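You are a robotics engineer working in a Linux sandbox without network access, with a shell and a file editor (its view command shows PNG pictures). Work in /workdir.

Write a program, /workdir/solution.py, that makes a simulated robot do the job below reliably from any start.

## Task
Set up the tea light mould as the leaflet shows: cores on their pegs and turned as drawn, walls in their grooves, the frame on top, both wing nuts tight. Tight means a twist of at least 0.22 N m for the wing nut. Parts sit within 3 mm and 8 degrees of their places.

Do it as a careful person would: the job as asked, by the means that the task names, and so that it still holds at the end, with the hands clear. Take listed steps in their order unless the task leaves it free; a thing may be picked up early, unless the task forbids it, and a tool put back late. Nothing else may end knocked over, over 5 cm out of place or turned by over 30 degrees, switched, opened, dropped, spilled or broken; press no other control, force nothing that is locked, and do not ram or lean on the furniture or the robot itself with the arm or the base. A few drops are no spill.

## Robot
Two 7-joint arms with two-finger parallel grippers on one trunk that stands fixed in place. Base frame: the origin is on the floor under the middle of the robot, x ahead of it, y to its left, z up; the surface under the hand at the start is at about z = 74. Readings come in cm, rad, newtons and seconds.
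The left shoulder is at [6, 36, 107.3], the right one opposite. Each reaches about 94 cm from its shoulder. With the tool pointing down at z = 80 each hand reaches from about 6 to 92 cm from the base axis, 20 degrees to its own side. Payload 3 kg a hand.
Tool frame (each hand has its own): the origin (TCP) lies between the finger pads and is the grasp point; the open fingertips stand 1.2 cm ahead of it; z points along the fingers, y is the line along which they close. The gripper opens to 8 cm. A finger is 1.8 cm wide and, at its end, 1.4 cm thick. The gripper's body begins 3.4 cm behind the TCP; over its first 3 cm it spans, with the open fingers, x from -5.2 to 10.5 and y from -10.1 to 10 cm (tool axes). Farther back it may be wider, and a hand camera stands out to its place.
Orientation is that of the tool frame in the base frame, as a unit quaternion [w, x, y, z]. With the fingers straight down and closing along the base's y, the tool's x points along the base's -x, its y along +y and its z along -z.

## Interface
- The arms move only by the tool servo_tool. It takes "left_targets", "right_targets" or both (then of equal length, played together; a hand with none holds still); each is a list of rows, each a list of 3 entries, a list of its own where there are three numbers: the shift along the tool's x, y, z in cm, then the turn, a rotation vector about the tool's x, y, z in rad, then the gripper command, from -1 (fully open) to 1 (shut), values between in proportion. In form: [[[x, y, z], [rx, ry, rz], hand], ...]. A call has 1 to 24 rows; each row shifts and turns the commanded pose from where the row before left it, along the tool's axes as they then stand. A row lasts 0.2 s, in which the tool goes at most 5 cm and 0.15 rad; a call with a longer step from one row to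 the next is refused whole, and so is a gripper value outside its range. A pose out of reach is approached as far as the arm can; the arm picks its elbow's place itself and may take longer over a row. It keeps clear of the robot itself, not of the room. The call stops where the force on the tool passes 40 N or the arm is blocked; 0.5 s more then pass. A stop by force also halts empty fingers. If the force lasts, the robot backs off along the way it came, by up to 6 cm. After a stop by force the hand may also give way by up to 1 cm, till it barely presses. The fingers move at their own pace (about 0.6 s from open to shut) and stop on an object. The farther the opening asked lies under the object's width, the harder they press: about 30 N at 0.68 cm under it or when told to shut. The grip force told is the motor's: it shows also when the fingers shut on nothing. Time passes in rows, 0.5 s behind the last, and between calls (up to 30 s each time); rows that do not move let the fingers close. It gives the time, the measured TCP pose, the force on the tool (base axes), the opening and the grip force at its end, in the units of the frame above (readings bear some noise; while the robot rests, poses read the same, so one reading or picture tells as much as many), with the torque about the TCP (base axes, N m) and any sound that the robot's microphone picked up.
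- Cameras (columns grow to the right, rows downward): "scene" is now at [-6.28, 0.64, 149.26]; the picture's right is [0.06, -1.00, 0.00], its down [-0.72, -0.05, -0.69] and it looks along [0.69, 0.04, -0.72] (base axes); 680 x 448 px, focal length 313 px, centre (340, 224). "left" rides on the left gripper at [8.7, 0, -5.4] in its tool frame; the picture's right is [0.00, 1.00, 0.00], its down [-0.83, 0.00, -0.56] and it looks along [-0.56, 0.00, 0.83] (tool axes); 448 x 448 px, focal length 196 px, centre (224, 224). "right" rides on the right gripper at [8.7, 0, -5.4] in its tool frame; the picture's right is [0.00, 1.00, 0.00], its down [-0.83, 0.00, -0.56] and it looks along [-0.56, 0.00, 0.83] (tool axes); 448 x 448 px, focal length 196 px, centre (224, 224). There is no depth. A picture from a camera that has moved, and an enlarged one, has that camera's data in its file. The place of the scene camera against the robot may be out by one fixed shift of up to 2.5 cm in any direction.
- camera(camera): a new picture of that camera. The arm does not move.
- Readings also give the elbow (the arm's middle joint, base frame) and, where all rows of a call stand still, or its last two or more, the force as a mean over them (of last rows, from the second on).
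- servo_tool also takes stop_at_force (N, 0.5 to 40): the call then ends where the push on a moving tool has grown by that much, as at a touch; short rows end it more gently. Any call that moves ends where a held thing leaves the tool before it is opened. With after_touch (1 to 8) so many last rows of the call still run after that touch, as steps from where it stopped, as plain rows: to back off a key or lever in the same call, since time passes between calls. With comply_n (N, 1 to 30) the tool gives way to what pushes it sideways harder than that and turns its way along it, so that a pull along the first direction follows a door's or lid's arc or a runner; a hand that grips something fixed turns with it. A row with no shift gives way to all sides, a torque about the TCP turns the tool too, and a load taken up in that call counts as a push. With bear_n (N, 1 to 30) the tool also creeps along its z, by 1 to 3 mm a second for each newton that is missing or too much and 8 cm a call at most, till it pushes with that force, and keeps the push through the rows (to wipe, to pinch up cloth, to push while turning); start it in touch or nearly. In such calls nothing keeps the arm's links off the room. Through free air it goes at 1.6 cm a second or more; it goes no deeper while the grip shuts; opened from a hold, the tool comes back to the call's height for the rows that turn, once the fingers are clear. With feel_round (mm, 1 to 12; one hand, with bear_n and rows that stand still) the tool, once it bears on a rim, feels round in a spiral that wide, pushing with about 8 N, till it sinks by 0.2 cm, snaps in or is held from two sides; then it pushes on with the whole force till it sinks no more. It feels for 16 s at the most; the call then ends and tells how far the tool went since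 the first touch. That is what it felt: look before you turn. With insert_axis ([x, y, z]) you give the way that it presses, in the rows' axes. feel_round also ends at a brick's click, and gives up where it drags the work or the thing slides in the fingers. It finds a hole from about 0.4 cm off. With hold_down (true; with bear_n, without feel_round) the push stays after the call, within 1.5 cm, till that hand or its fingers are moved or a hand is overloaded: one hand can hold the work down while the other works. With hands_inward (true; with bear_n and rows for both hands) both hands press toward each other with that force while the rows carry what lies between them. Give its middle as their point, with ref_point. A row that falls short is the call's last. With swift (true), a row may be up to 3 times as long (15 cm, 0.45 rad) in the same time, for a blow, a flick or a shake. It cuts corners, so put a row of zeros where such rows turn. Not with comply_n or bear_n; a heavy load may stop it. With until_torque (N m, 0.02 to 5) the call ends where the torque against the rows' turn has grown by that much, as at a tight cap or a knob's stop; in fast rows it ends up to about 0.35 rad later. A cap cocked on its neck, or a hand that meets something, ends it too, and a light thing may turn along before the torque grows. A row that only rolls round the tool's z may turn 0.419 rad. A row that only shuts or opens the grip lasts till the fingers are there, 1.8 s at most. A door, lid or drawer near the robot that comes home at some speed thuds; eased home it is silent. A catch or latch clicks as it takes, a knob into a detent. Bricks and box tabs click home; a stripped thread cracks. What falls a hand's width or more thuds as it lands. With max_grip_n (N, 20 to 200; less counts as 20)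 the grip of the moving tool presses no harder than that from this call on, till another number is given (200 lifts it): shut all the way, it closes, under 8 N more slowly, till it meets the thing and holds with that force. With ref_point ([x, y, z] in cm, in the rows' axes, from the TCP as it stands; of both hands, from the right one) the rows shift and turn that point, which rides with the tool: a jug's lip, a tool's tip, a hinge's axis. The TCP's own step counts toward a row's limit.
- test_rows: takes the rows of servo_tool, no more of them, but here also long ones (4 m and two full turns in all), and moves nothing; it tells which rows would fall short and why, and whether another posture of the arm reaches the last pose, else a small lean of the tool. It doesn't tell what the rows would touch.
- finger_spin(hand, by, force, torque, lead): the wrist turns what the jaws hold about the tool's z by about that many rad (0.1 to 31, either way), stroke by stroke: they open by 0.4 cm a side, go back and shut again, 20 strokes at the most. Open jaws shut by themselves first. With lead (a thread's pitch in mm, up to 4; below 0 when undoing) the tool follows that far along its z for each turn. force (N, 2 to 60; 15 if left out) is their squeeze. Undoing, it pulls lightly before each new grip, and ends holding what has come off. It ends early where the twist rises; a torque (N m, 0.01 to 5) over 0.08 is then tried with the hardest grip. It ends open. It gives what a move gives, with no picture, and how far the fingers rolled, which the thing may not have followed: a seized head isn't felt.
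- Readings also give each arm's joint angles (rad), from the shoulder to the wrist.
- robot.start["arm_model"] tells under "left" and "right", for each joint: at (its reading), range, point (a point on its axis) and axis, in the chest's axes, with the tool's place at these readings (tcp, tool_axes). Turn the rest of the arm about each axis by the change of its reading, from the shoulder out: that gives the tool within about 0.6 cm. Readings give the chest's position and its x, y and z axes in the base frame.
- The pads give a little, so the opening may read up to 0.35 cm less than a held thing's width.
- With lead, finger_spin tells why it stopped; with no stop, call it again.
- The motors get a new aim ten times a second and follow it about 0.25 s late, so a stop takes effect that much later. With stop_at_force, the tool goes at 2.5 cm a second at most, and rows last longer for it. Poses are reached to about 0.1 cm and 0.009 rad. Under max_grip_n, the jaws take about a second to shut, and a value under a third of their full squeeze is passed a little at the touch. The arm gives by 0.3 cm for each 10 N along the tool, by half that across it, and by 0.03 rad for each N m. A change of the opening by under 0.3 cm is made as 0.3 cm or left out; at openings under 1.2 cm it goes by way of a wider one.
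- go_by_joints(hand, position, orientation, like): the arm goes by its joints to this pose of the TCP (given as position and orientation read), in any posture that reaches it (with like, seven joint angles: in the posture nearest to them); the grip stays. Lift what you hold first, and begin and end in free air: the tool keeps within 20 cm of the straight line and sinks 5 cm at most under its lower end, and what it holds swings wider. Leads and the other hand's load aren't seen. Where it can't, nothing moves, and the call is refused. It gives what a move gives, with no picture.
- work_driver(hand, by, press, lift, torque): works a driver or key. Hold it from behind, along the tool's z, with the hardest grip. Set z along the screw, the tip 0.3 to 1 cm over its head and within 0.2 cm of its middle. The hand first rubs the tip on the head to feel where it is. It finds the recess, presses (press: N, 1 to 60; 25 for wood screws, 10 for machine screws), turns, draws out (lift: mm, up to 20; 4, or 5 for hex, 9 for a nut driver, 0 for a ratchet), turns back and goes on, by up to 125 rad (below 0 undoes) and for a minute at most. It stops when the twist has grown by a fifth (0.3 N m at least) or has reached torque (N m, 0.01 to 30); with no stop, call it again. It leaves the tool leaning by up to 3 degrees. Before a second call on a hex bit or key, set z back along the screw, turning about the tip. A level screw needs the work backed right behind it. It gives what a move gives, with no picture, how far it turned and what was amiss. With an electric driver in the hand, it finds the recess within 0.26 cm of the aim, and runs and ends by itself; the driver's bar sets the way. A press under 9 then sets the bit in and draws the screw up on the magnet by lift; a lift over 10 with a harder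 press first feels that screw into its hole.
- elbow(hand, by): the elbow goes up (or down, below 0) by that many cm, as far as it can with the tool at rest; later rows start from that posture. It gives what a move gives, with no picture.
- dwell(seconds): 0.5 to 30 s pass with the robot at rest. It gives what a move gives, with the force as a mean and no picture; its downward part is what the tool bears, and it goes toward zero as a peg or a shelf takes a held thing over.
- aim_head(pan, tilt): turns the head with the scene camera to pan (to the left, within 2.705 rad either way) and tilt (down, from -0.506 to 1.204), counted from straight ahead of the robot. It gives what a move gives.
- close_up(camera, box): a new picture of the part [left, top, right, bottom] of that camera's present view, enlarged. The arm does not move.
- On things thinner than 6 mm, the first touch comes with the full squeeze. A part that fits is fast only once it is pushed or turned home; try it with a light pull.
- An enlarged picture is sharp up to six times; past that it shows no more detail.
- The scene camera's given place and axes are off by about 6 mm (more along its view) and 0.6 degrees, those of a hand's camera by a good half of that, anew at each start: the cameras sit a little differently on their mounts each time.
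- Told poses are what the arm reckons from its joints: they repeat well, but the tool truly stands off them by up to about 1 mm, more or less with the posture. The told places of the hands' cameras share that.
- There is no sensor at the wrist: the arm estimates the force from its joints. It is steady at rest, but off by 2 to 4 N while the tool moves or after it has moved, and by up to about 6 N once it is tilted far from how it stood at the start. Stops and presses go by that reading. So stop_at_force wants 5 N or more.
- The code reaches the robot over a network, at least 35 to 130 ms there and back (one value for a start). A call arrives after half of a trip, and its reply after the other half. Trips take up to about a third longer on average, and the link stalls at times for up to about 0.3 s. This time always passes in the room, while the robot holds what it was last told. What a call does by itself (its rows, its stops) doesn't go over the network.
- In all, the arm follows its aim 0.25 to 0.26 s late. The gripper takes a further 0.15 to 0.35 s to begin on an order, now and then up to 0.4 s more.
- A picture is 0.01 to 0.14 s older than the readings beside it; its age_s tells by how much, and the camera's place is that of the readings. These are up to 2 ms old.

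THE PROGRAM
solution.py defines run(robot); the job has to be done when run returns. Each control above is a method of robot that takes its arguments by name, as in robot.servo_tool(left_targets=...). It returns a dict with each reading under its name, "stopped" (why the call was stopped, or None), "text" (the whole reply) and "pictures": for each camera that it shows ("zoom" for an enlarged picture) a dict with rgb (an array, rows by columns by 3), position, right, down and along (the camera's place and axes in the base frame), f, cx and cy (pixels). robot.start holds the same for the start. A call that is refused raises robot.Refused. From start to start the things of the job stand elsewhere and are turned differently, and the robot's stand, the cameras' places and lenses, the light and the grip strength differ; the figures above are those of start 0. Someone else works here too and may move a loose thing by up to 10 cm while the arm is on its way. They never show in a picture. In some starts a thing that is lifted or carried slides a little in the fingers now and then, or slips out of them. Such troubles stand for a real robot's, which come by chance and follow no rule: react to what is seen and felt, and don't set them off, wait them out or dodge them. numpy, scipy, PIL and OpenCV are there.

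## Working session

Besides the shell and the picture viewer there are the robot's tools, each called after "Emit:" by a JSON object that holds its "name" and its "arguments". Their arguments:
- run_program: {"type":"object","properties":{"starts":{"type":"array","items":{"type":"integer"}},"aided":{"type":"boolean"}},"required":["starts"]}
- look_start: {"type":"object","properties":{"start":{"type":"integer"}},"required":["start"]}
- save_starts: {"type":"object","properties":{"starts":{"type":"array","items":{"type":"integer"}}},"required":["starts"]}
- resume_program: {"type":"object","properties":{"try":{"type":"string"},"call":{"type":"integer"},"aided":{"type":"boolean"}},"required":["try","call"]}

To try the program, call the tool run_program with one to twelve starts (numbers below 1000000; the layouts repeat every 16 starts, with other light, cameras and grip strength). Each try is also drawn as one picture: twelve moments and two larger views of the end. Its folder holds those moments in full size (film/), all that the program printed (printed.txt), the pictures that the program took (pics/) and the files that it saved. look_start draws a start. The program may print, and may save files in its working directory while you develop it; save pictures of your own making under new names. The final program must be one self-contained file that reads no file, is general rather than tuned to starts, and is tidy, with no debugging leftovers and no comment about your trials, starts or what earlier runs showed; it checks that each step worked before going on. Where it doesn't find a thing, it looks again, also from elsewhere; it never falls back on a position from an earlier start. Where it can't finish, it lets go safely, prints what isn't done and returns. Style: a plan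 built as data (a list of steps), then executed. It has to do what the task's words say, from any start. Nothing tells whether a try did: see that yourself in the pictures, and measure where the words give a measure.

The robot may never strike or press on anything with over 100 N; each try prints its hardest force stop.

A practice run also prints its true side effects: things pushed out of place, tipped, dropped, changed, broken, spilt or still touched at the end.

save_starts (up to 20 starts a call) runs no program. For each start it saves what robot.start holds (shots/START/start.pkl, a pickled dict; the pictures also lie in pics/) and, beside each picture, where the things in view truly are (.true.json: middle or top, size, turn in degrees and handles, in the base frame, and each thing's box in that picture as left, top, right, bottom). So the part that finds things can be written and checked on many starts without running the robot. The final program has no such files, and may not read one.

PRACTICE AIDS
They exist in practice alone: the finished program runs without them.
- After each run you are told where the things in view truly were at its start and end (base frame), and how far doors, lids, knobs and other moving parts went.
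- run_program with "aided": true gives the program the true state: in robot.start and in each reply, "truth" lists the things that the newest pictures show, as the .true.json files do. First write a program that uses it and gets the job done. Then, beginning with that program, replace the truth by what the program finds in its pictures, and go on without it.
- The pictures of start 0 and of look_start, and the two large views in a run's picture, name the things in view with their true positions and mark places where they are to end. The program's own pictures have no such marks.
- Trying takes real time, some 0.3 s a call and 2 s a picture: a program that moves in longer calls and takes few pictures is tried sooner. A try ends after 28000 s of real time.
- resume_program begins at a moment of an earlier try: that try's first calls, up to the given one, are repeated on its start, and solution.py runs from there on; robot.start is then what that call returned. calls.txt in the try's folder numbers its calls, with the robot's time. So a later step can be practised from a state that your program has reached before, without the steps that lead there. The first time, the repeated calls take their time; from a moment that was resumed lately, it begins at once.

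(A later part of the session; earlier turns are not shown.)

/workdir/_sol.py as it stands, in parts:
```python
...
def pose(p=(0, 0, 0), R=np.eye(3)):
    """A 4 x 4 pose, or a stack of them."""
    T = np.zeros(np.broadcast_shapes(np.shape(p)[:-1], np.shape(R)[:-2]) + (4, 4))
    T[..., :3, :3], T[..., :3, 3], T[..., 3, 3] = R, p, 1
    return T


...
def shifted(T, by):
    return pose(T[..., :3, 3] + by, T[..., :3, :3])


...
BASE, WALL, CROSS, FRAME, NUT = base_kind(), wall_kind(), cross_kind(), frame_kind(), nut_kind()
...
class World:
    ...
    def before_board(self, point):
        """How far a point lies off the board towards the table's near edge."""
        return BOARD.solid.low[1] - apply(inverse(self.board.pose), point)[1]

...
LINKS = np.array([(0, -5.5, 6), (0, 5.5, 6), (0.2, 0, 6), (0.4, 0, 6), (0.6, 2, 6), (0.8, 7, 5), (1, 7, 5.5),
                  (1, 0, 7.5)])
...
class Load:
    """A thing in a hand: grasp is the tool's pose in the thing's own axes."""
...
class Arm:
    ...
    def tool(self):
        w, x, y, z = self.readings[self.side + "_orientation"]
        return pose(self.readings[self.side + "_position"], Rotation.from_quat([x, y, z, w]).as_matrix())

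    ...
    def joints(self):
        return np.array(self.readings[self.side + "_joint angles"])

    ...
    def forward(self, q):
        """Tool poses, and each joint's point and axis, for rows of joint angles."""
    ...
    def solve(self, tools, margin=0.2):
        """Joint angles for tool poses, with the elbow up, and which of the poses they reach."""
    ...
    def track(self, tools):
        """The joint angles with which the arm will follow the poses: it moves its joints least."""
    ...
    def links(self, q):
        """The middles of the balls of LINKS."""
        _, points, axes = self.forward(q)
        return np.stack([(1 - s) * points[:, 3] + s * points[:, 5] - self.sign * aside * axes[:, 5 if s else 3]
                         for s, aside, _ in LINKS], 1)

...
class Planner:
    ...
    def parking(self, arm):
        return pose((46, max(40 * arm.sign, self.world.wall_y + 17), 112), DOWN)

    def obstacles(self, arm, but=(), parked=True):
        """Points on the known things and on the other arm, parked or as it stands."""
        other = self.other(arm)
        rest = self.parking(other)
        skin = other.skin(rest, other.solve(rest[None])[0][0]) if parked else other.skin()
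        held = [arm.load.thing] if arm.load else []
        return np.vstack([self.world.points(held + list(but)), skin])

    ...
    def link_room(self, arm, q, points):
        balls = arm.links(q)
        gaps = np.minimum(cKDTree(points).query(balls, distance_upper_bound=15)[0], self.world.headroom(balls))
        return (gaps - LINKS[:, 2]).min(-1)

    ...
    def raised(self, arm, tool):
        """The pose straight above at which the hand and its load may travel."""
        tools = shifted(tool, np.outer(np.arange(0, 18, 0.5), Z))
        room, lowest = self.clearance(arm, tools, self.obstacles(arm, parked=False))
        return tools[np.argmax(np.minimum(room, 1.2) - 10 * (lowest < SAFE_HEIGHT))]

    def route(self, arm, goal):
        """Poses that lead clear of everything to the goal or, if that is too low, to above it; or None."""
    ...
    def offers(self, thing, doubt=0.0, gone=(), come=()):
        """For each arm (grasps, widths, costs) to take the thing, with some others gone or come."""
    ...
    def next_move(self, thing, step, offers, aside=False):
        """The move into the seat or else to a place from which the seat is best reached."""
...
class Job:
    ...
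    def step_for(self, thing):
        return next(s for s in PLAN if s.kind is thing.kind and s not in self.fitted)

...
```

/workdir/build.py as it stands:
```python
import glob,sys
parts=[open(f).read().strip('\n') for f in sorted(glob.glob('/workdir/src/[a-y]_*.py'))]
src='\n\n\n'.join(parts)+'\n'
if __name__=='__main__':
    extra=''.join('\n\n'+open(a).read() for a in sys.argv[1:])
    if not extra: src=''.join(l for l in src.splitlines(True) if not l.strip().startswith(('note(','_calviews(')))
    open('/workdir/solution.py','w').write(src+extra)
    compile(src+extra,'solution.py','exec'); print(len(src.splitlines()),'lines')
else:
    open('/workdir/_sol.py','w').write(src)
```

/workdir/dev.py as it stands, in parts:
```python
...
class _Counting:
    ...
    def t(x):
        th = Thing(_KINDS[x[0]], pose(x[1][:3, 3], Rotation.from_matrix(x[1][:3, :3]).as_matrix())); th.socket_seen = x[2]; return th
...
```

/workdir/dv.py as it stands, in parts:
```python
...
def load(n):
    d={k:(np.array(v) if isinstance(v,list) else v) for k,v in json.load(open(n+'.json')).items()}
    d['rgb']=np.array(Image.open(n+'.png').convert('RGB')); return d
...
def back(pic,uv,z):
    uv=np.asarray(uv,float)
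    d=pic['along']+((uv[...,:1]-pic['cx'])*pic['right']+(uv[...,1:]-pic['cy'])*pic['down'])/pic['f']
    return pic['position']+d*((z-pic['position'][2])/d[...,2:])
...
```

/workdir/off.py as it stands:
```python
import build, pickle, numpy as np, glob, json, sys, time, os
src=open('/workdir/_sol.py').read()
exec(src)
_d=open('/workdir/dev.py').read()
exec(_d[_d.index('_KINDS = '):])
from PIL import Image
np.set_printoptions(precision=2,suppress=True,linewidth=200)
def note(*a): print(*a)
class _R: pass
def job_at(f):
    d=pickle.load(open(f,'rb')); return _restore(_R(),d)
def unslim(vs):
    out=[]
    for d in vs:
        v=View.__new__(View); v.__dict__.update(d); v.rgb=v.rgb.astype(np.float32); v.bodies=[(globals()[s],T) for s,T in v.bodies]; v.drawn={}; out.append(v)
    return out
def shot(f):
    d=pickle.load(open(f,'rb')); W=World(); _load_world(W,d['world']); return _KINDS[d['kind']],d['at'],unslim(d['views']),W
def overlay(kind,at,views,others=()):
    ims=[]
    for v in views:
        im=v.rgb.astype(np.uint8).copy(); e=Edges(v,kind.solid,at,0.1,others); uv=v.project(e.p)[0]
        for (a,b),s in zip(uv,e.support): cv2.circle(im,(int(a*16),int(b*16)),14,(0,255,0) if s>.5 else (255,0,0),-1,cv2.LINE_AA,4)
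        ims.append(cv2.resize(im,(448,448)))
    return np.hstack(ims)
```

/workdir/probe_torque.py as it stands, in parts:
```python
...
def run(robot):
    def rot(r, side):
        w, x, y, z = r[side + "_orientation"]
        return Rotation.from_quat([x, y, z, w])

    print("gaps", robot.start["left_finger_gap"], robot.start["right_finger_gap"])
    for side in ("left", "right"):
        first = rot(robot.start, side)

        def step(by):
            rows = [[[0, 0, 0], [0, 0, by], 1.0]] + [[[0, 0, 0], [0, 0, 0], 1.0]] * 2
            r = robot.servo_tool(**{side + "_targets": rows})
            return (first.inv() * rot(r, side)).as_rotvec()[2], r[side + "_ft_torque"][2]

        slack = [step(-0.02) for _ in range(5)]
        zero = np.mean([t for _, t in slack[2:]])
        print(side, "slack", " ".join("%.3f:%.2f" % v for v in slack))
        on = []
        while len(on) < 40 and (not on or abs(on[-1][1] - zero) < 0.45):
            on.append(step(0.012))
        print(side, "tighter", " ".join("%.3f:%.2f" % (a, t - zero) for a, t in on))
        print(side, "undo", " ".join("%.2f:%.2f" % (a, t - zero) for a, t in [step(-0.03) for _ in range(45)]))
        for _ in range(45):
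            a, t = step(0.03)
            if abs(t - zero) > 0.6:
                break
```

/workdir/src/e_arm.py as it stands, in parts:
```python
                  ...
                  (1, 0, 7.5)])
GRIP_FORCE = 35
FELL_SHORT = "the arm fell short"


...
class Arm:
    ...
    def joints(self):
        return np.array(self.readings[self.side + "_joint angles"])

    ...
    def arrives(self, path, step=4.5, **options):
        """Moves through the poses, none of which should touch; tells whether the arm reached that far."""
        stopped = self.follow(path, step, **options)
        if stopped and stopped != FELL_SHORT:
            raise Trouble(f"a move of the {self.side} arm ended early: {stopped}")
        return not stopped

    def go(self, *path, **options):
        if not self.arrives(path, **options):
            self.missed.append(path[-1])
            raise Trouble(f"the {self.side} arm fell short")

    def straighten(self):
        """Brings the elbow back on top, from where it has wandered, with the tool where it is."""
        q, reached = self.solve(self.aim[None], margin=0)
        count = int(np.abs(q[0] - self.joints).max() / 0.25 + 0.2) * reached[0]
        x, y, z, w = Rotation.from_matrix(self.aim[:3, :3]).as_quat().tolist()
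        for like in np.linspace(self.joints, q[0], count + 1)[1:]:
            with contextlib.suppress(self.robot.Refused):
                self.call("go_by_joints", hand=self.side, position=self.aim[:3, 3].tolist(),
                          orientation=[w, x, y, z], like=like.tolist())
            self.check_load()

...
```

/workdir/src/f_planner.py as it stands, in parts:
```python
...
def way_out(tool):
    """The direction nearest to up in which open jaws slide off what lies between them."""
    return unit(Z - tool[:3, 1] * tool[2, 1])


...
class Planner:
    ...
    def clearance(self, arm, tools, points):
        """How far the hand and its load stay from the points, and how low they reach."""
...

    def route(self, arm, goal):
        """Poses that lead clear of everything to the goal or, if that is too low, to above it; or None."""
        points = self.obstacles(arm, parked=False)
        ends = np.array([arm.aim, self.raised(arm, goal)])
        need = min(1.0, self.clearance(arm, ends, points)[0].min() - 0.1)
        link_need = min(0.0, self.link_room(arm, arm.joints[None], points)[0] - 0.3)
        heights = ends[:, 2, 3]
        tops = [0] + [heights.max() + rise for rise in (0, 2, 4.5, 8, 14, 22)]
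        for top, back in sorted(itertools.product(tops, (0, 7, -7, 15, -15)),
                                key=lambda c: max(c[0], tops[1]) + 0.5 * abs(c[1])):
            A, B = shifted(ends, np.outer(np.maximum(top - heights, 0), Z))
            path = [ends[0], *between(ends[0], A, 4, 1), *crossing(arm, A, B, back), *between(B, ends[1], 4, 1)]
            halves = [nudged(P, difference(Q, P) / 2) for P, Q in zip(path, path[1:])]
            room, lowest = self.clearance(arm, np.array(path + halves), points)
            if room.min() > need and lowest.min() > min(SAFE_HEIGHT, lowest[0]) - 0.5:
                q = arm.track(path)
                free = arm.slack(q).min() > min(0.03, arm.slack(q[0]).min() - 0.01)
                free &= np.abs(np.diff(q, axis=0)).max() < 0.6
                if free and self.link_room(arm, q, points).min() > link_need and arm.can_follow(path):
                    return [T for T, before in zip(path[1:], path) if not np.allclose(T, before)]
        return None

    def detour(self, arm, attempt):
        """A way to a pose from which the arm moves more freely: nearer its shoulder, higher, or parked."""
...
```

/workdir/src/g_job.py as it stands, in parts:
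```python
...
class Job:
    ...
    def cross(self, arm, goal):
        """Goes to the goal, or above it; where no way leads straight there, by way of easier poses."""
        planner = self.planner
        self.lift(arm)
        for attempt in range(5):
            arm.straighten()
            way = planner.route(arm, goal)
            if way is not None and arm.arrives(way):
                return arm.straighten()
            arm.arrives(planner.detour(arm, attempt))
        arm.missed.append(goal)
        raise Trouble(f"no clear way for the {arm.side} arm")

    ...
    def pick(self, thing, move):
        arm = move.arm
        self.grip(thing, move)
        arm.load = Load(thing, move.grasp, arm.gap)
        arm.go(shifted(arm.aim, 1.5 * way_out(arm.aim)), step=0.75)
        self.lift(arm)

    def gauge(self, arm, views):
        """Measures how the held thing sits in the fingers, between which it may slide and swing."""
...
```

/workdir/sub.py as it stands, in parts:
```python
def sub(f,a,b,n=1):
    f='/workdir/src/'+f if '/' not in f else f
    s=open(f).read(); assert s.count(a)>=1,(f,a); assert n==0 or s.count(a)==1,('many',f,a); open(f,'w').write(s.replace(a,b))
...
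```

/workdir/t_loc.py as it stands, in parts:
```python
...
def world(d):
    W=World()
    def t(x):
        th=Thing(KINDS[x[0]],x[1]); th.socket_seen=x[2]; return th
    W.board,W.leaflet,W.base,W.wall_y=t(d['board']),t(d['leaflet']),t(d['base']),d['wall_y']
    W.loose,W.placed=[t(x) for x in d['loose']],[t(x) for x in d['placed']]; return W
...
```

View /tmp/v.png

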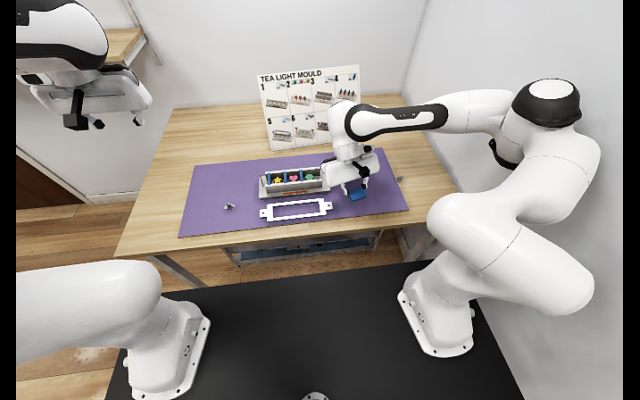

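```bash
cd /workdir; cat > /tmp/t.py <<'E'
exec(open("off.py").read())
job=job_at('runs/051_start514/cp475.pkl'); P=job.planner; W=job.world; arm=job.arms[1]
q=np.array([[-0.929, 1.374, 1.358, 2.147, -0.955, 1.735, 0.867]])
print('wall',W.wall_y,'links',arm.links(q)[0],'room',arm.links(q)[0][:,1]-W.wall_y-LINKS[:,2])
T,p,a=arm.forward(q); print('tool',T[0,:3,3],'points',p[0], 'solve',arm.solve(T)[0])
E
PYTHONPATH=.:$PYTHONPATH python3 /tmp/t.py; grep -h "blocked" runs/0[345]*/log.txt runs/04[69]*/printed.txt runs/055*/printed.txt | cut -c1-220 | head; grep -l "blocked" runs/*/log.txt runs/*/printed.txt; grep -h " gbj " runs/05[124]*/log.txt | cut -c1-170 | head -20; grep -h " gbj " runs/05[124]*/log.txt | wc -l
```

```text
wall -61.10486470180929 links [[ 30.92 -57.79 106.51]
 [ 31.52 -54.71 117.05]
 [ 35.5  -50.   109.71]
 [ 39.78 -43.74 107.64]
 [ 42.6  -36.58 106.6 ]
 [ 43.23 -28.06 107.09]
 [ 47.51 -21.81 105.02]
 [ 52.62 -24.99 101.44]] room [-2.68  0.39  5.11 11.36 18.52 28.04 33.79 28.62]
tool [ 41.76 -20.73  82.2 ] points [[  5.99 -35.99 107.31]
 [  5.99 -35.99 107.31]
 [ 24.55 -60.8  113.49]
 [ 31.22 -56.25 111.78]
 [ 52.62 -24.99 101.44]
 [ 52.62 -24.99 101.44]
 [ 48.09 -19.06  89.75]] solve [[0.18 0.41 0.18 2.24 0.01 1.21 0.09]]
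Trouble: a move of the right arm ended early: stopped in row 23 (right hand): the arm was blocked (forearm on something outside); the commanded pose is now the measured one.
runs/021_start1/printed.txt
runs/021_start4/printed.txt
runs/055_start658/printed.txt
runs/056_start658/printed.txt
 403   gbj right [ 0.23  0.3  -0.37  2.53 -0.64 -0.01 -2.21] [ 0.36  0.31 -0.44  2.56 -0.32 -0.03 -2.47] [ 0.39  0.31 -0.45  2.57 -0.21 -0.04 -2.55]
 804   gbj left [ 0.46  0.43 -0.22  2.38 -0.57 -0.   -2.29] [ 0.53  0.43 -0.26  2.4  -0.39 -0.01 -2.44] [ 0.56  0.43 -0.28  2.4  -0.28 -0.01 -2.53]
 246   gbj right [ 0.28 -0.   -0.23  2.93 -0.02  0.21  1.45] [ 0.28  0.   -0.23  2.93 -0.02  0.21  1.45] [ 0.03 -0.    0.03  2.93 -0.01  0.21  1.45]
1144   gbj left [ 0.25  0.36 -0.29  2.43 -0.69  0.04 -2.07] [ 0.36  0.37 -0.37  2.46 -0.49  0.02 -2.23] [ 0.41  0.37 -0.4   2.46 -0.38  0.02 -2.32]
 752   gbj right [-0.19  0.02  0.23  2.76  0.39  0.6  -2.66] [-0.19  0.02  0.23  2.76  0.39  0.6  -2.66] [ 0.02  0.02  0.03  2.76  0.4   0.6  -2.66]
 754   gbj right [-0.19  0.02  0.23  2.76  0.39  0.6  -2.66] [-0.19  0.02  0.23  2.76  0.39  0.6  -2.66] [ 0.02  0.02  0.03  2.76  0.4   0.6  -2.66]
 921   gbj right [-0.26  0.04  0.33  2.73  0.19  0.66 -2.84] [-0.26  0.04  0.33  2.73  0.19  0.66 -2.84] [ 0.03  0.04  0.05  2.73  0.22  0.66 -2.86]
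 923   gbj right [-0.26  0.04  0.33  2.73  0.19  0.66 -2.84] [-0.26  0.04  0.33  2.73  0.19  0.66 -2.84] [ 0.03  0.04  0.05  2.73  0.22  0.66 -2.86]
1243   gbj right [ 0.24  0.09  0.84  2.88 -1.55  0.84 -0.28] [ 0.44  0.08  0.64  2.88 -1.54  0.82 -0.28] [ 0.56  0.07  0.52  2.88 -1.53  0.81 -0.28]
9
```

```bash
cd /workdir; cat > /tmp/t.py <<'E'
exec(open("off.py").read())
job=job_at('runs/051_start514/cp475.pkl'); P=job.planner; W=job.world; arm=job.arms[1]
thing=[t for t in W.loose if t.kind is CROSS][0]; step=job.step_for(thing)
m=P.next_move(thing,step,{arm:P.offers(thing)[arm]})
def put(a,T):
    q=a.solve(T[None])[0][0]; a.aim=T; a.readings[a.side+'_joint angles']=q.tolist(); a.readings[a.side+'_position']=T[:3,3].tolist()
    x,y,z,w=Rotation.from_matrix(T[:3,:3]).as_quat(); a.readings[a.side+'_orientation']=[w,x,y,z]
put(job.arms[0],P.parking(job.arms[0]))
arm.load=Load(thing,m.grasp,5.64); arm.readings['right_finger_gap']=5.64
T=P.raised(arm,thing.pose@m.grasp); put(arm,T); arm.can_follow=lambda p:True
goal=shifted(m.to@m.grasp,1.5*Z); way=P.route(arm,goal); q=arm.track(way); s,ok=arm.solve(np.array(way),margin=0)
room=P.link_room(arm,q,P.obstacles(arm,parked=False))
for k in range(0,len(way),2): print(k,way[k][:3,3],q[k],'wander %.2f room %.1f'%(np.abs(q[k]-s[k]).max(),room[k]),ok[k])
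E
PYTHONPATH=.:$PYTHONPATH python3 /tmp/t.py
```

```text
0 [29.57 22.32 85.48] [ 1.26  0.87  0.13  1.34 -0.61  1.58 -0.57] wander 0.01 room 22.4 True
2 [30.68 20.3  88.67] [ 1.21  0.79  0.14  1.4  -0.58  1.61 -0.67] wander 0.04 room 25.9 True
4 [32.9  16.26 88.67] [ 1.11  0.72  0.17  1.5  -0.52  1.6  -0.83] wander 0.06 room 26.8 True
6 [35.12 12.22 88.67] [ 1.01  0.67  0.19  1.59 -0.46  1.59 -1.01] wander 0.06 room 27.2 True
8 [37.34  8.18 88.67] [ 0.9   0.62  0.2   1.66 -0.4   1.57 -1.19] wander 0.07 room 27.4 True
10 [39.55  4.14 88.67] [ 0.79  0.58  0.21  1.73 -0.34  1.55 -1.39] wander 0.06 room 27.6 True
12 [41.77  0.1  88.67] [ 0.68  0.55  0.21  1.78 -0.29  1.54 -1.59] wander 0.05 room 27.6 True
14 [43.99 -3.95 88.67] [ 0.57  0.53  0.21  1.81 -0.23  1.53 -1.8 ] wander 0.04 room 27.7 True
16 [46.21 -7.99 88.67] [ 0.46  0.52  0.21  1.83 -0.18  1.53 -2.02] wander 0.02 room 26.5 True
18 [ 48.43 -12.03  88.67] [ 0.36  0.52  0.2   1.83 -0.13  1.54 -2.23] wander 0.00 room 23.9 True
20 [ 50.65 -16.07  88.67] [ 0.25  0.54  0.2   1.81 -0.09  1.56 -2.45] wander 0.03 room 21.4 True
22 [ 52.86 -20.11  88.67] [ 0.15  0.56  0.19  1.77 -0.04  1.58 -2.66] wander 0.05 room 18.9 True
24 [ 55.08 -24.15  88.67] [ 0.04  0.6   0.19  1.71  0.    1.61 -2.86] wander 0.08 room 16.3 True
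26 [ 56.19 -26.17  86.42] [-0.01  0.66  0.18  1.68  0.02  1.59 -2.96] wander 0.09 room 15.1 True
```

```bash
cd /workdir; cp -r src src_v4; cat > /tmp/e.py <<'E'
from sub import sub
sub('e_arm.py', '''    def straighten(self):''', '''    def arrives_by_legs(self, way):
        """Like arrives, in short legs between which an elbow that has strayed far is brought back."""
        for leg in np.array_split(np.array(way), -(-len(way) // LEG)) if way else ():
            elbow = self.forward(self.solve(self.aim[None], margin=0)[0])[1][0, 3]
            if np.linalg.norm(elbow - self.readings[self.side + "_elbow"]) > MOST_STRAY:
                note("  stray", self.side, self.aim[:3, 3], elbow, self.readings[self.side + "_elbow"], self.joints)
                self.straighten()
            if not self.arrives(leg):
                return False
        return True

    def straighten(self):''')
sub('e_arm.py', '''GRIP_FORCE = 35
''', '''GRIP_FORCE = 35
LEG, MOST_STRAY = 10, 7.0
''')
sub('g_job.py', '''            if way is not None and arm.arrives(way):
                return arm.straighten()
            arm.arrives(planner.detour(arm, attempt))''', '''            if way is not None and arm.arrives_by_legs(way):
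                return arm.straighten()
            arm.arrives_by_legs(planner.detour(arm, attempt))''')
sub('g_job.py', '''        arm.go(shifted(arm.aim, 1.5 * way_out(arm.aim)), step=0.75)
''', '''        arm.go(shifted(arm.aim, 1.5 * way_out(arm.aim)), step=0.75)
        note("  slant", self.world.before_board(thing.middle), [T[:3, 3] - arm.aim[:3, 3] for T in self.planner.slant(arm)])
        arm.arrives(self.planner.slant(arm), step=2.0)
''')
sub('f_planner.py', '''    def route(self, arm, goal):''', '''    def slant(self, arm):
        """The way up for a load at the table's near edge, if there is room: inwards, over the board."""
        far = min(self.world.before_board(arm.load.thing.middle) + 5, 7)
        tools = shifted(arm.aim, np.outer(np.linspace(0, 1, 9), far * self.world.board.pose[:3, 1] + 3.5 * Z))
        room = self.clearance(arm, tools, self.obstacles(arm, parked=False))[0]
        return [tools[-1]] if far > 2 and room.min() > min(1.0, room[0] - 0.1) else []

    def route(self, arm, goal):''')
E
PYTHONPATH=.:$PYTHONPATH python3 /tmp/e.py; cat > /tmp/t.py <<'E'
exec(open("off.py").read())
for cp in ('runs/051_start514/cp475.pkl','runs/051_start518/cp98.pkl'):
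    job=job_at(cp); P=job.planner; W=job.world
    for a in job.arms: print('elbow check',a.forward(a.joints[None])[1][0,3],a.readings[a.side+'_elbow'])
    for thing in W.loose:
        if W.before_board(thing.middle)>-6:
            m=P.next_move(thing,job.step_for(thing),P.offers(thing))
            if not m: continue
            arm=m.arm; old=arm.aim
            arm.load=Load(thing,m.grasp,m.width); arm.readings[arm.side+'_finger_gap']=m.width; T=thing.pose@m.grasp; arm.aim=shifted(T,1.5*way_out(T))
            print(thing.kind.name,thing.middle,round(W.before_board(thing.middle),1),[t[:3,3]-arm.aim[:3,3] for t in P.slant(arm)]); arm.load=None; arm.aim=old
E
PYTHONPATH=.:$PYTHONPATH python3 /tmp/t.py
```

```text
elbow check [ 17.07  30.06 137.45] [17.09, 29.99, 137.41]
elbow check [ -1.07 -33.62 139.11] [-1.1, -33.59, 139.08]
cross wall [30.59 20.75 74.51] 3.7 [array([7. , 0.1, 3.5])]
clamp frame [39.68  0.57 75.37] -5.1 []
elbow check [ -1.39  36.18 139.11] [-1.4, 36.19, 139.11]
elbow check [ 19.38 -37.05 137.07] [19.31, -37.09, 137.1]
hexagon core [27.63 -6.89 75.96] 4.0 [array([7.  , 0.11, 3.5 ])]
cross wall [34.75 38.1  76.81] -3.8 []
cross wall [ 28.93 -14.21  74.47] 2.8 [array([7.  , 0.11, 3.5 ])]
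clamp frame [36.67  3.13 75.3 ] -5.2 []
```

```bash
cd /workdir; python3 build.py dev.py dev_run.py
```

```text
2651 lines
```

Emit:
{"name": "run_program", "arguments": {"starts": [658,657,656,674,678]}}

```text
start 658: the program ran to its end; ended at 1655 s after 1122 calls; force stops 0; side effects: none; picture: runs/057_start658/film.png
truly, at the start (base frame, cm): mould base middle [51.6, 0.7, 78.8], turned -89.0 degrees; star core middle [38.9, -34.3, 76.1], turned 137.0 degrees; heart core middle [56.4, 40.6, 76.1], turned 89.0 degrees; hexagon core middle [45.3, -36.9, 76.1], turned 8.0 degrees; grooved wall middle [64.6, 15.3, 77.0], turned -55.0 degrees; grooved wall middle [59.0, -40.2, 77.0], turned 105.0 degrees; cross wall middle [30.8, 20.7, 74.5], turned -157.0 degrees; cross wall middle [61.6, 35.6, 76.8], turned -150.0 degrees; cross wall middle [61.8, -20.5, 76.8], turned 144.0 degrees; cross wall middle [66.5, -10.7, 76.8], turned 144.0 degrees; clamp frame middle [39.8, 0.6, 75.3], turned -89.0 degrees; wing nut middle [44.5, 25.0, 75.5], turned -64.0 degrees; wing nut middle [50.1, -41.8, 74.6], turned -44.0 degrees; work board middle [51.6, 0.7, 74.4], turned -89.0 degrees; mould leaflet middle [84.5, -10.5, 87.3], turned -85.0 degrees
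truly, at the end (base frame, cm): mould base middle [51.8, 0.6, 78.8], turned -90.0 degrees; star core middle [52.0, 6.6, 77.7], turned -90.0 degrees; heart core middle [51.8, 0.6, 77.7], turned -90.0 degrees; hexagon core middle [51.7, -5.4, 77.7], turned 90.0 degrees; grooved wall middle [54.9, 0.6, 78.1], turned 90.0 degrees; grooved wall middle [48.7, 0.6, 78.1], turned -90.0 degrees; cross wall middle [51.7, -8.4, 78.4], turned -90.0 degrees; cross wall middle [51.9, 9.6, 78.4], turned -91.0 degrees; cross wall middle [51.9, 3.6, 78.4], turned -90.0 degrees; cross wall middle [51.8, -2.4, 78.4], turned -90.0 degrees; clamp frame middle [51.8, 0.6, 80.9], turned -90.0 degrees; wing nut middle [51.9, 12.5, 82.4], turned 130.0 degrees; wing nut middle [51.7, -11.3, 82.4], turned 150.0 degrees
The mould is set up.

start 657: the program ran to its end; ended at 1752 s after 1197 calls; force stops 0; side effects: none; picture: runs/057_start657/film.png
truly, at the start (base frame, cm): mould base middle [51.2, 9.9, 78.8], turned -90.0 degrees; star core middle [60.6, 5.6, 76.1], turned -142.0 degrees; heart core middle [53.3, 38.5, 76.1], turned 87.0 degrees; hexagon core middle [54.2, -33.3, 75.3], turned -141.0 degrees; grooved wall middle [38.7, 44.6, 77.0], turned -53.0 degrees; grooved wall middle [39.9, -24.5, 77.0], turned 149.0 degrees; cross wall middle [59.3, 27.3, 76.8], turned 150.0 degrees; cross wall middle [33.1, 31.4, 76.6], turned -69.0 degrees; cross wall middle [56.0, -12.8, 76.8], turned -36.0 degrees; cross wall middle [43.8, -11.6, 76.8], turned -162.0 degrees; clamp frame middle [39.4, 9.8, 75.3], turned -90.0 degrees; wing nut middle [49.1, 50.0, 75.5], turned -30.0 degrees; wing nut middle [67.4, 1.8, 75.5], turned 110.0 degrees; mould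 leaflet middle [84.7, 6.1, 87.3], turned -96.0 degrees; work board middle [51.2, 9.9, 74.4], turned -90.0 degrees
truly, at the end (base frame, cm): mould base middle [51.4, 9.8, 78.8], turned -91.0 degrees; star core middle [51.6, 15.8, 77.7], turned -91.0 degrees; heart core middle [51.4, 9.8, 77.7], turned -90.0 degrees; hexagon core middle [51.3, 3.8, 77.7], turned 89.0 degrees; grooved wall middle [54.5, 9.7, 78.1], turned 89.0 degrees; grooved wall middle [48.3, 9.8, 78.1], turned -91.0 degrees; cross wall middle [51.5, 18.8, 78.4], turned -91.0 degrees; cross wall middle [51.3, 0.8, 78.4], turned -91.0 degrees; cross wall middle [51.5, 12.8, 78.4], turned 89.0 degrees; cross wall middle [51.4, 6.8, 78.4], turned -91.0 degrees; clamp frame middle [51.4, 9.7, 80.9], turned -91.0 degrees; wing nut middle [51.2, -2.1, 82.4], turned 68.0 degrees; wing nut middle [51.6, 21.7, 82.4], turned 175.0 degrees
Trouble: the star core slipped out of the fingers.
Trouble: the star core is not where it was.
Trouble: the wing nut slipped out of the fingers.
The mould is set up.

start 656: the program ran to its end; ended at 1622 s after 1096 calls; force stops 0; side effects: none; picture: runs/057_start656/film.png
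truly, at the start (base frame, cm): mould base middle [76.6, 14.8, 78.8], turned -89.0 degrees; star core middle [56.2, -14.4, 76.1], turned -103.0 degrees; heart core middle [65.1, 6.3, 76.1], turned 27.0 degrees; hexagon core middle [47.6, -16.0, 76.1], turned -161.0 degrees; grooved wall middle [72.4, 41.7, 77.0], turned 21.0 degrees; grooved wall middle [72.8, -30.7, 77.0], turned -60.0 degrees; cross wall middle [51.8, 5.0, 76.8], turned -179.0 degrees; cross wall middle [51.0, 45.6, 76.8], turned 55.0 degrees; cross wall middle [68.8, -0.5, 76.8], turned 19.0 degrees; cross wall middle [71.7, -6.7, 76.8], turned -91.0 degrees; clamp frame middle [55.7, 16.1, 75.3], turned -5.0 degrees; wing nut middle [45.7, 35.8, 75.5], turned -167.0 degrees; wing nut middle [60.6, -20.1, 75.5], turned 19.0 degrees; work board middle [63.3, 10.0, 74.4], turned -89.0 degrees
truly, at the end (base frame, cm): mould base middle [73.6, 13.4, 78.8], turned -91.0 degrees; star core middle [73.8, 19.4, 77.7], turned -91.0 degrees; heart core middle [73.6, 13.4, 77.7], turned -91.0 degrees; hexagon core middle [73.5, 7.4, 77.7], turned 89.0 degrees; grooved wall middle [76.7, 13.4, 78.1], turned 89.0 degrees; grooved wall middle [70.5, 13.5, 78.1], turned -91.0 degrees; cross wall middle [73.6, 10.5, 78.4], turned -91.0 degrees; cross wall middle [73.7, 22.5, 78.4], turned 89.0 degrees; cross wall middle [73.6, 16.5, 78.4], turned -91.0 degrees; cross wall middle [73.5, 4.5, 78.4], turned -91.0 degrees; clamp frame middle [73.6, 13.5, 80.9], turned 89.0 degrees; wing nut middle [73.8, 25.3, 82.4], turned 17.0 degrees; wing nut middle [73.4, 1.5, 82.4], turned 55.0 degrees
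Trouble: the hexagon core slipped out of the fingers.
The mould is set up.

start 674: the program ran to its end; ended at 1671 s after 1237 calls; force stops 0; side effects: none; picture: runs/057_start674/film.png
truly, at the start (base frame, cm): mould base middle [51.6, 0.8, 78.8], turned -89.0 degrees; star core middle [38.9, -34.3, 76.1], turned 137.0 degrees; heart core middle [56.4, 40.6, 76.1], turned 89.0 degrees; hexagon core middle [45.3, -36.9, 76.1], turned 8.0 degrees; grooved wall middle [64.5, 15.3, 77.0], turned -55.0 degrees; grooved wall middle [59.0, -40.1, 77.0], turned 105.0 degrees; cross wall middle [30.8, 20.8, 74.5], turned -157.0 degrees; cross wall middle [61.6, 35.6, 76.8], turned -150.0 degrees; cross wall middle [61.8, -20.5, 76.8], turned 144.0 degrees; cross wall middle [66.5, -10.6, 76.8], turned 144.0 degrees; clamp frame middle [39.8, 0.6, 75.3], turned -89.0 degrees; wing nut middle [44.5, 25.0, 75.5], turned -64.0 degrees; wing nut middle [50.1, -41.8, 74.6], turned -44.0 degrees; work board middle [51.6, 0.8, 74.4], turned -89.0 degrees; mould leaflet middle [84.5, -10.5, 87.3], turned -85.0 degrees
truly, at the end (base frame, cm): mould base middle [51.6, 0.7, 78.8], turned -90.0 degrees; star core middle [51.7, 6.7, 77.7], turned -91.0 degrees; heart core middle [51.6, 0.7, 77.7], turned -90.0 degrees; hexagon core middle [51.5, -5.3, 77.7], turned -90.0 degrees; grooved wall middle [54.7, 0.7, 78.1], turned 90.0 degrees; grooved wall middle [48.5, 0.8, 78.1], turned -90.0 degrees; cross wall middle [51.6, -8.3, 78.4], turned -91.0 degrees; cross wall middle [51.6, 9.7, 78.4], turned -91.0 degrees; cross wall middle [51.6, 3.7, 78.4], turned 90.0 degrees; cross wall middle [51.6, -2.3, 78.4], turned 89.0 degrees; clamp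 frame middle [51.6, 0.7, 80.9], turned -90.0 degrees; wing nut middle [51.6, 12.6, 82.4], turned 145.0 degrees; wing nut middle [51.5, -11.2, 82.4], turned 9.0 degrees
Trouble: no clear way for the right arm.
Trouble: a move of the left arm ended early: stopped in row 3 (left hand): the held thing left the tool; the commanded pose is now the measured one.
Trouble: the clamp frame slipped out of the fingers.
The mould is set up.

start 678: the program ran to its end; ended at 2394 s after 1638 calls; force stops 0; side effects: none; picture: runs/057_start678/film.png
truly, at the start (base frame, cm): mould base middle [48.3, 3.3, 78.8], turned -89.0 degrees; star core middle [63.9, 1.6, 76.1], turned -6.0 degrees; heart core middle [57.8, 25.8, 76.1], turned -61.0 degrees; hexagon core middle [27.3, -6.9, 75.3], turned 85.0 degrees; grooved wall middle [49.8, 34.9, 77.0], turned 1.0 degrees; grooved wall middle [55.9, -27.1, 77.0], turned 172.0 degrees; cross wall middle [46.4, 40.5, 76.8], turned 109.0 degrees; cross wall middle [34.7, 38.1, 76.8], turned -48.0 degrees; cross wall middle [38.4, -31.2, 76.8], turned -69.0 degrees; cross wall middle [28.8, -14.2, 74.5], turned 6.0 degrees; clamp frame middle [36.5, 3.1, 75.3], turned -89.0 degrees; wing nut middle [61.1, 19.6, 75.5], turned -102.0 degrees; wing nut middle [59.8, 10.7, 75.5], turned 125.0 degrees; work board middle [48.3, 3.3, 74.4], turned -89.0 degrees; mould leaflet middle [78.9, 1.9, 87.3], turned -90.0 degrees
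truly, at the end (base frame, cm): mould base middle [48.5, 3.6, 78.8], turned -90.0 degrees; star core middle [48.6, 9.6, 77.7], turned -90.0 degrees; heart core middle [48.4, 3.6, 77.7], turned -90.0 degrees; hexagon core middle [48.5, -2.4, 77.7], turned -90.0 degrees; grooved wall middle [45.3, 3.6, 78.1], turned 90.0 degrees; grooved wall middle [51.6, 3.7, 78.1], turned 90.0 degrees; cross wall middle [48.4, 0.6, 78.4], turned 90.0 degrees; cross wall middle [48.4, -5.4, 78.4], turned -90.0 degrees; cross wall middle [48.5, 6.6, 78.4], turned 90.0 degrees; cross wall middle [48.5, 12.6, 78.4], turned -90.0 degrees; clamp frame middle [48.4, 3.6, 80.9], turned -90.0 degrees; wing nut middle [48.5, -8.3, 82.4], turned 125.0 degrees; wing nut middle [48.5, 15.5, 82.4], turned -89.0 degrees
Trouble: the cross wall is not in its place.
Trouble: the grooved wall is not in its place.
Trouble: the grooved wall is not in its place.
The mould is set up.
```

```bash
cd /workdir && ls && ls runs | tail -20 && wc -l src/* && md5sum solution.py final_v4.py
```

```text
_sol.py
build.py
cat_im.py
corr3.pkl
d1.py
d2.py
d3.py
d4.py
dev.py
dev_cp.py
dev_ik.py
dev_nut.py
dev_run.py
dev_x.py
dims.py
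dv.py
final_v1.py
final_v2.py
final_v3.py
final_v4.py
lib0.py
log.txt
mkcp.py
mont.py
off.py
pics
probe_torque.py
probe_torque2.py
runs
shots
solution.py
src
src_bak39
src_bak43
src_v3
src_v4
start0
sub.py
summ.sh
t1.py
t_as.py
t_bias.py
t_bias2.py
t_cal.py
t_cal2.py
t_cal3.py
t_dims.py
t_dims2.py
t_g.py
t_h.py
t_ho.py
t_ik.py
t_loc.py
t_n.py
t_p.py
t_plan.py
t_push.py
t_r.py
t_rest.py
t_route.py
t_scan.py
t_show.py
t_slip.py
t_stripe.py
t_survey.py
t_w.py
t_w2.py
tab.py
vt.py
054_start624
054_start640
055_start656
055_start657
055_start658
055_start659
055_start661
055_start662
055_start665
055_start666
055_start667
055_start669
055_start670
055_start671
056_start658
057_start656
057_start657
057_start658
057_start674
057_start678
   224 src/a_geometry.py
   256 src/b_parts.py
   410 src/c_vision.py
   226 src/d_world.py
   263 src/e_arm.py
   456 src/f_planner.py
   646 src/g_job.py
   157 src/y_plan.py
  2638 total
643554b378e5a83191d4c8c7c48be174  solution.py
4114d77da654825c0c757d26f5146fef  final_v4.py
```

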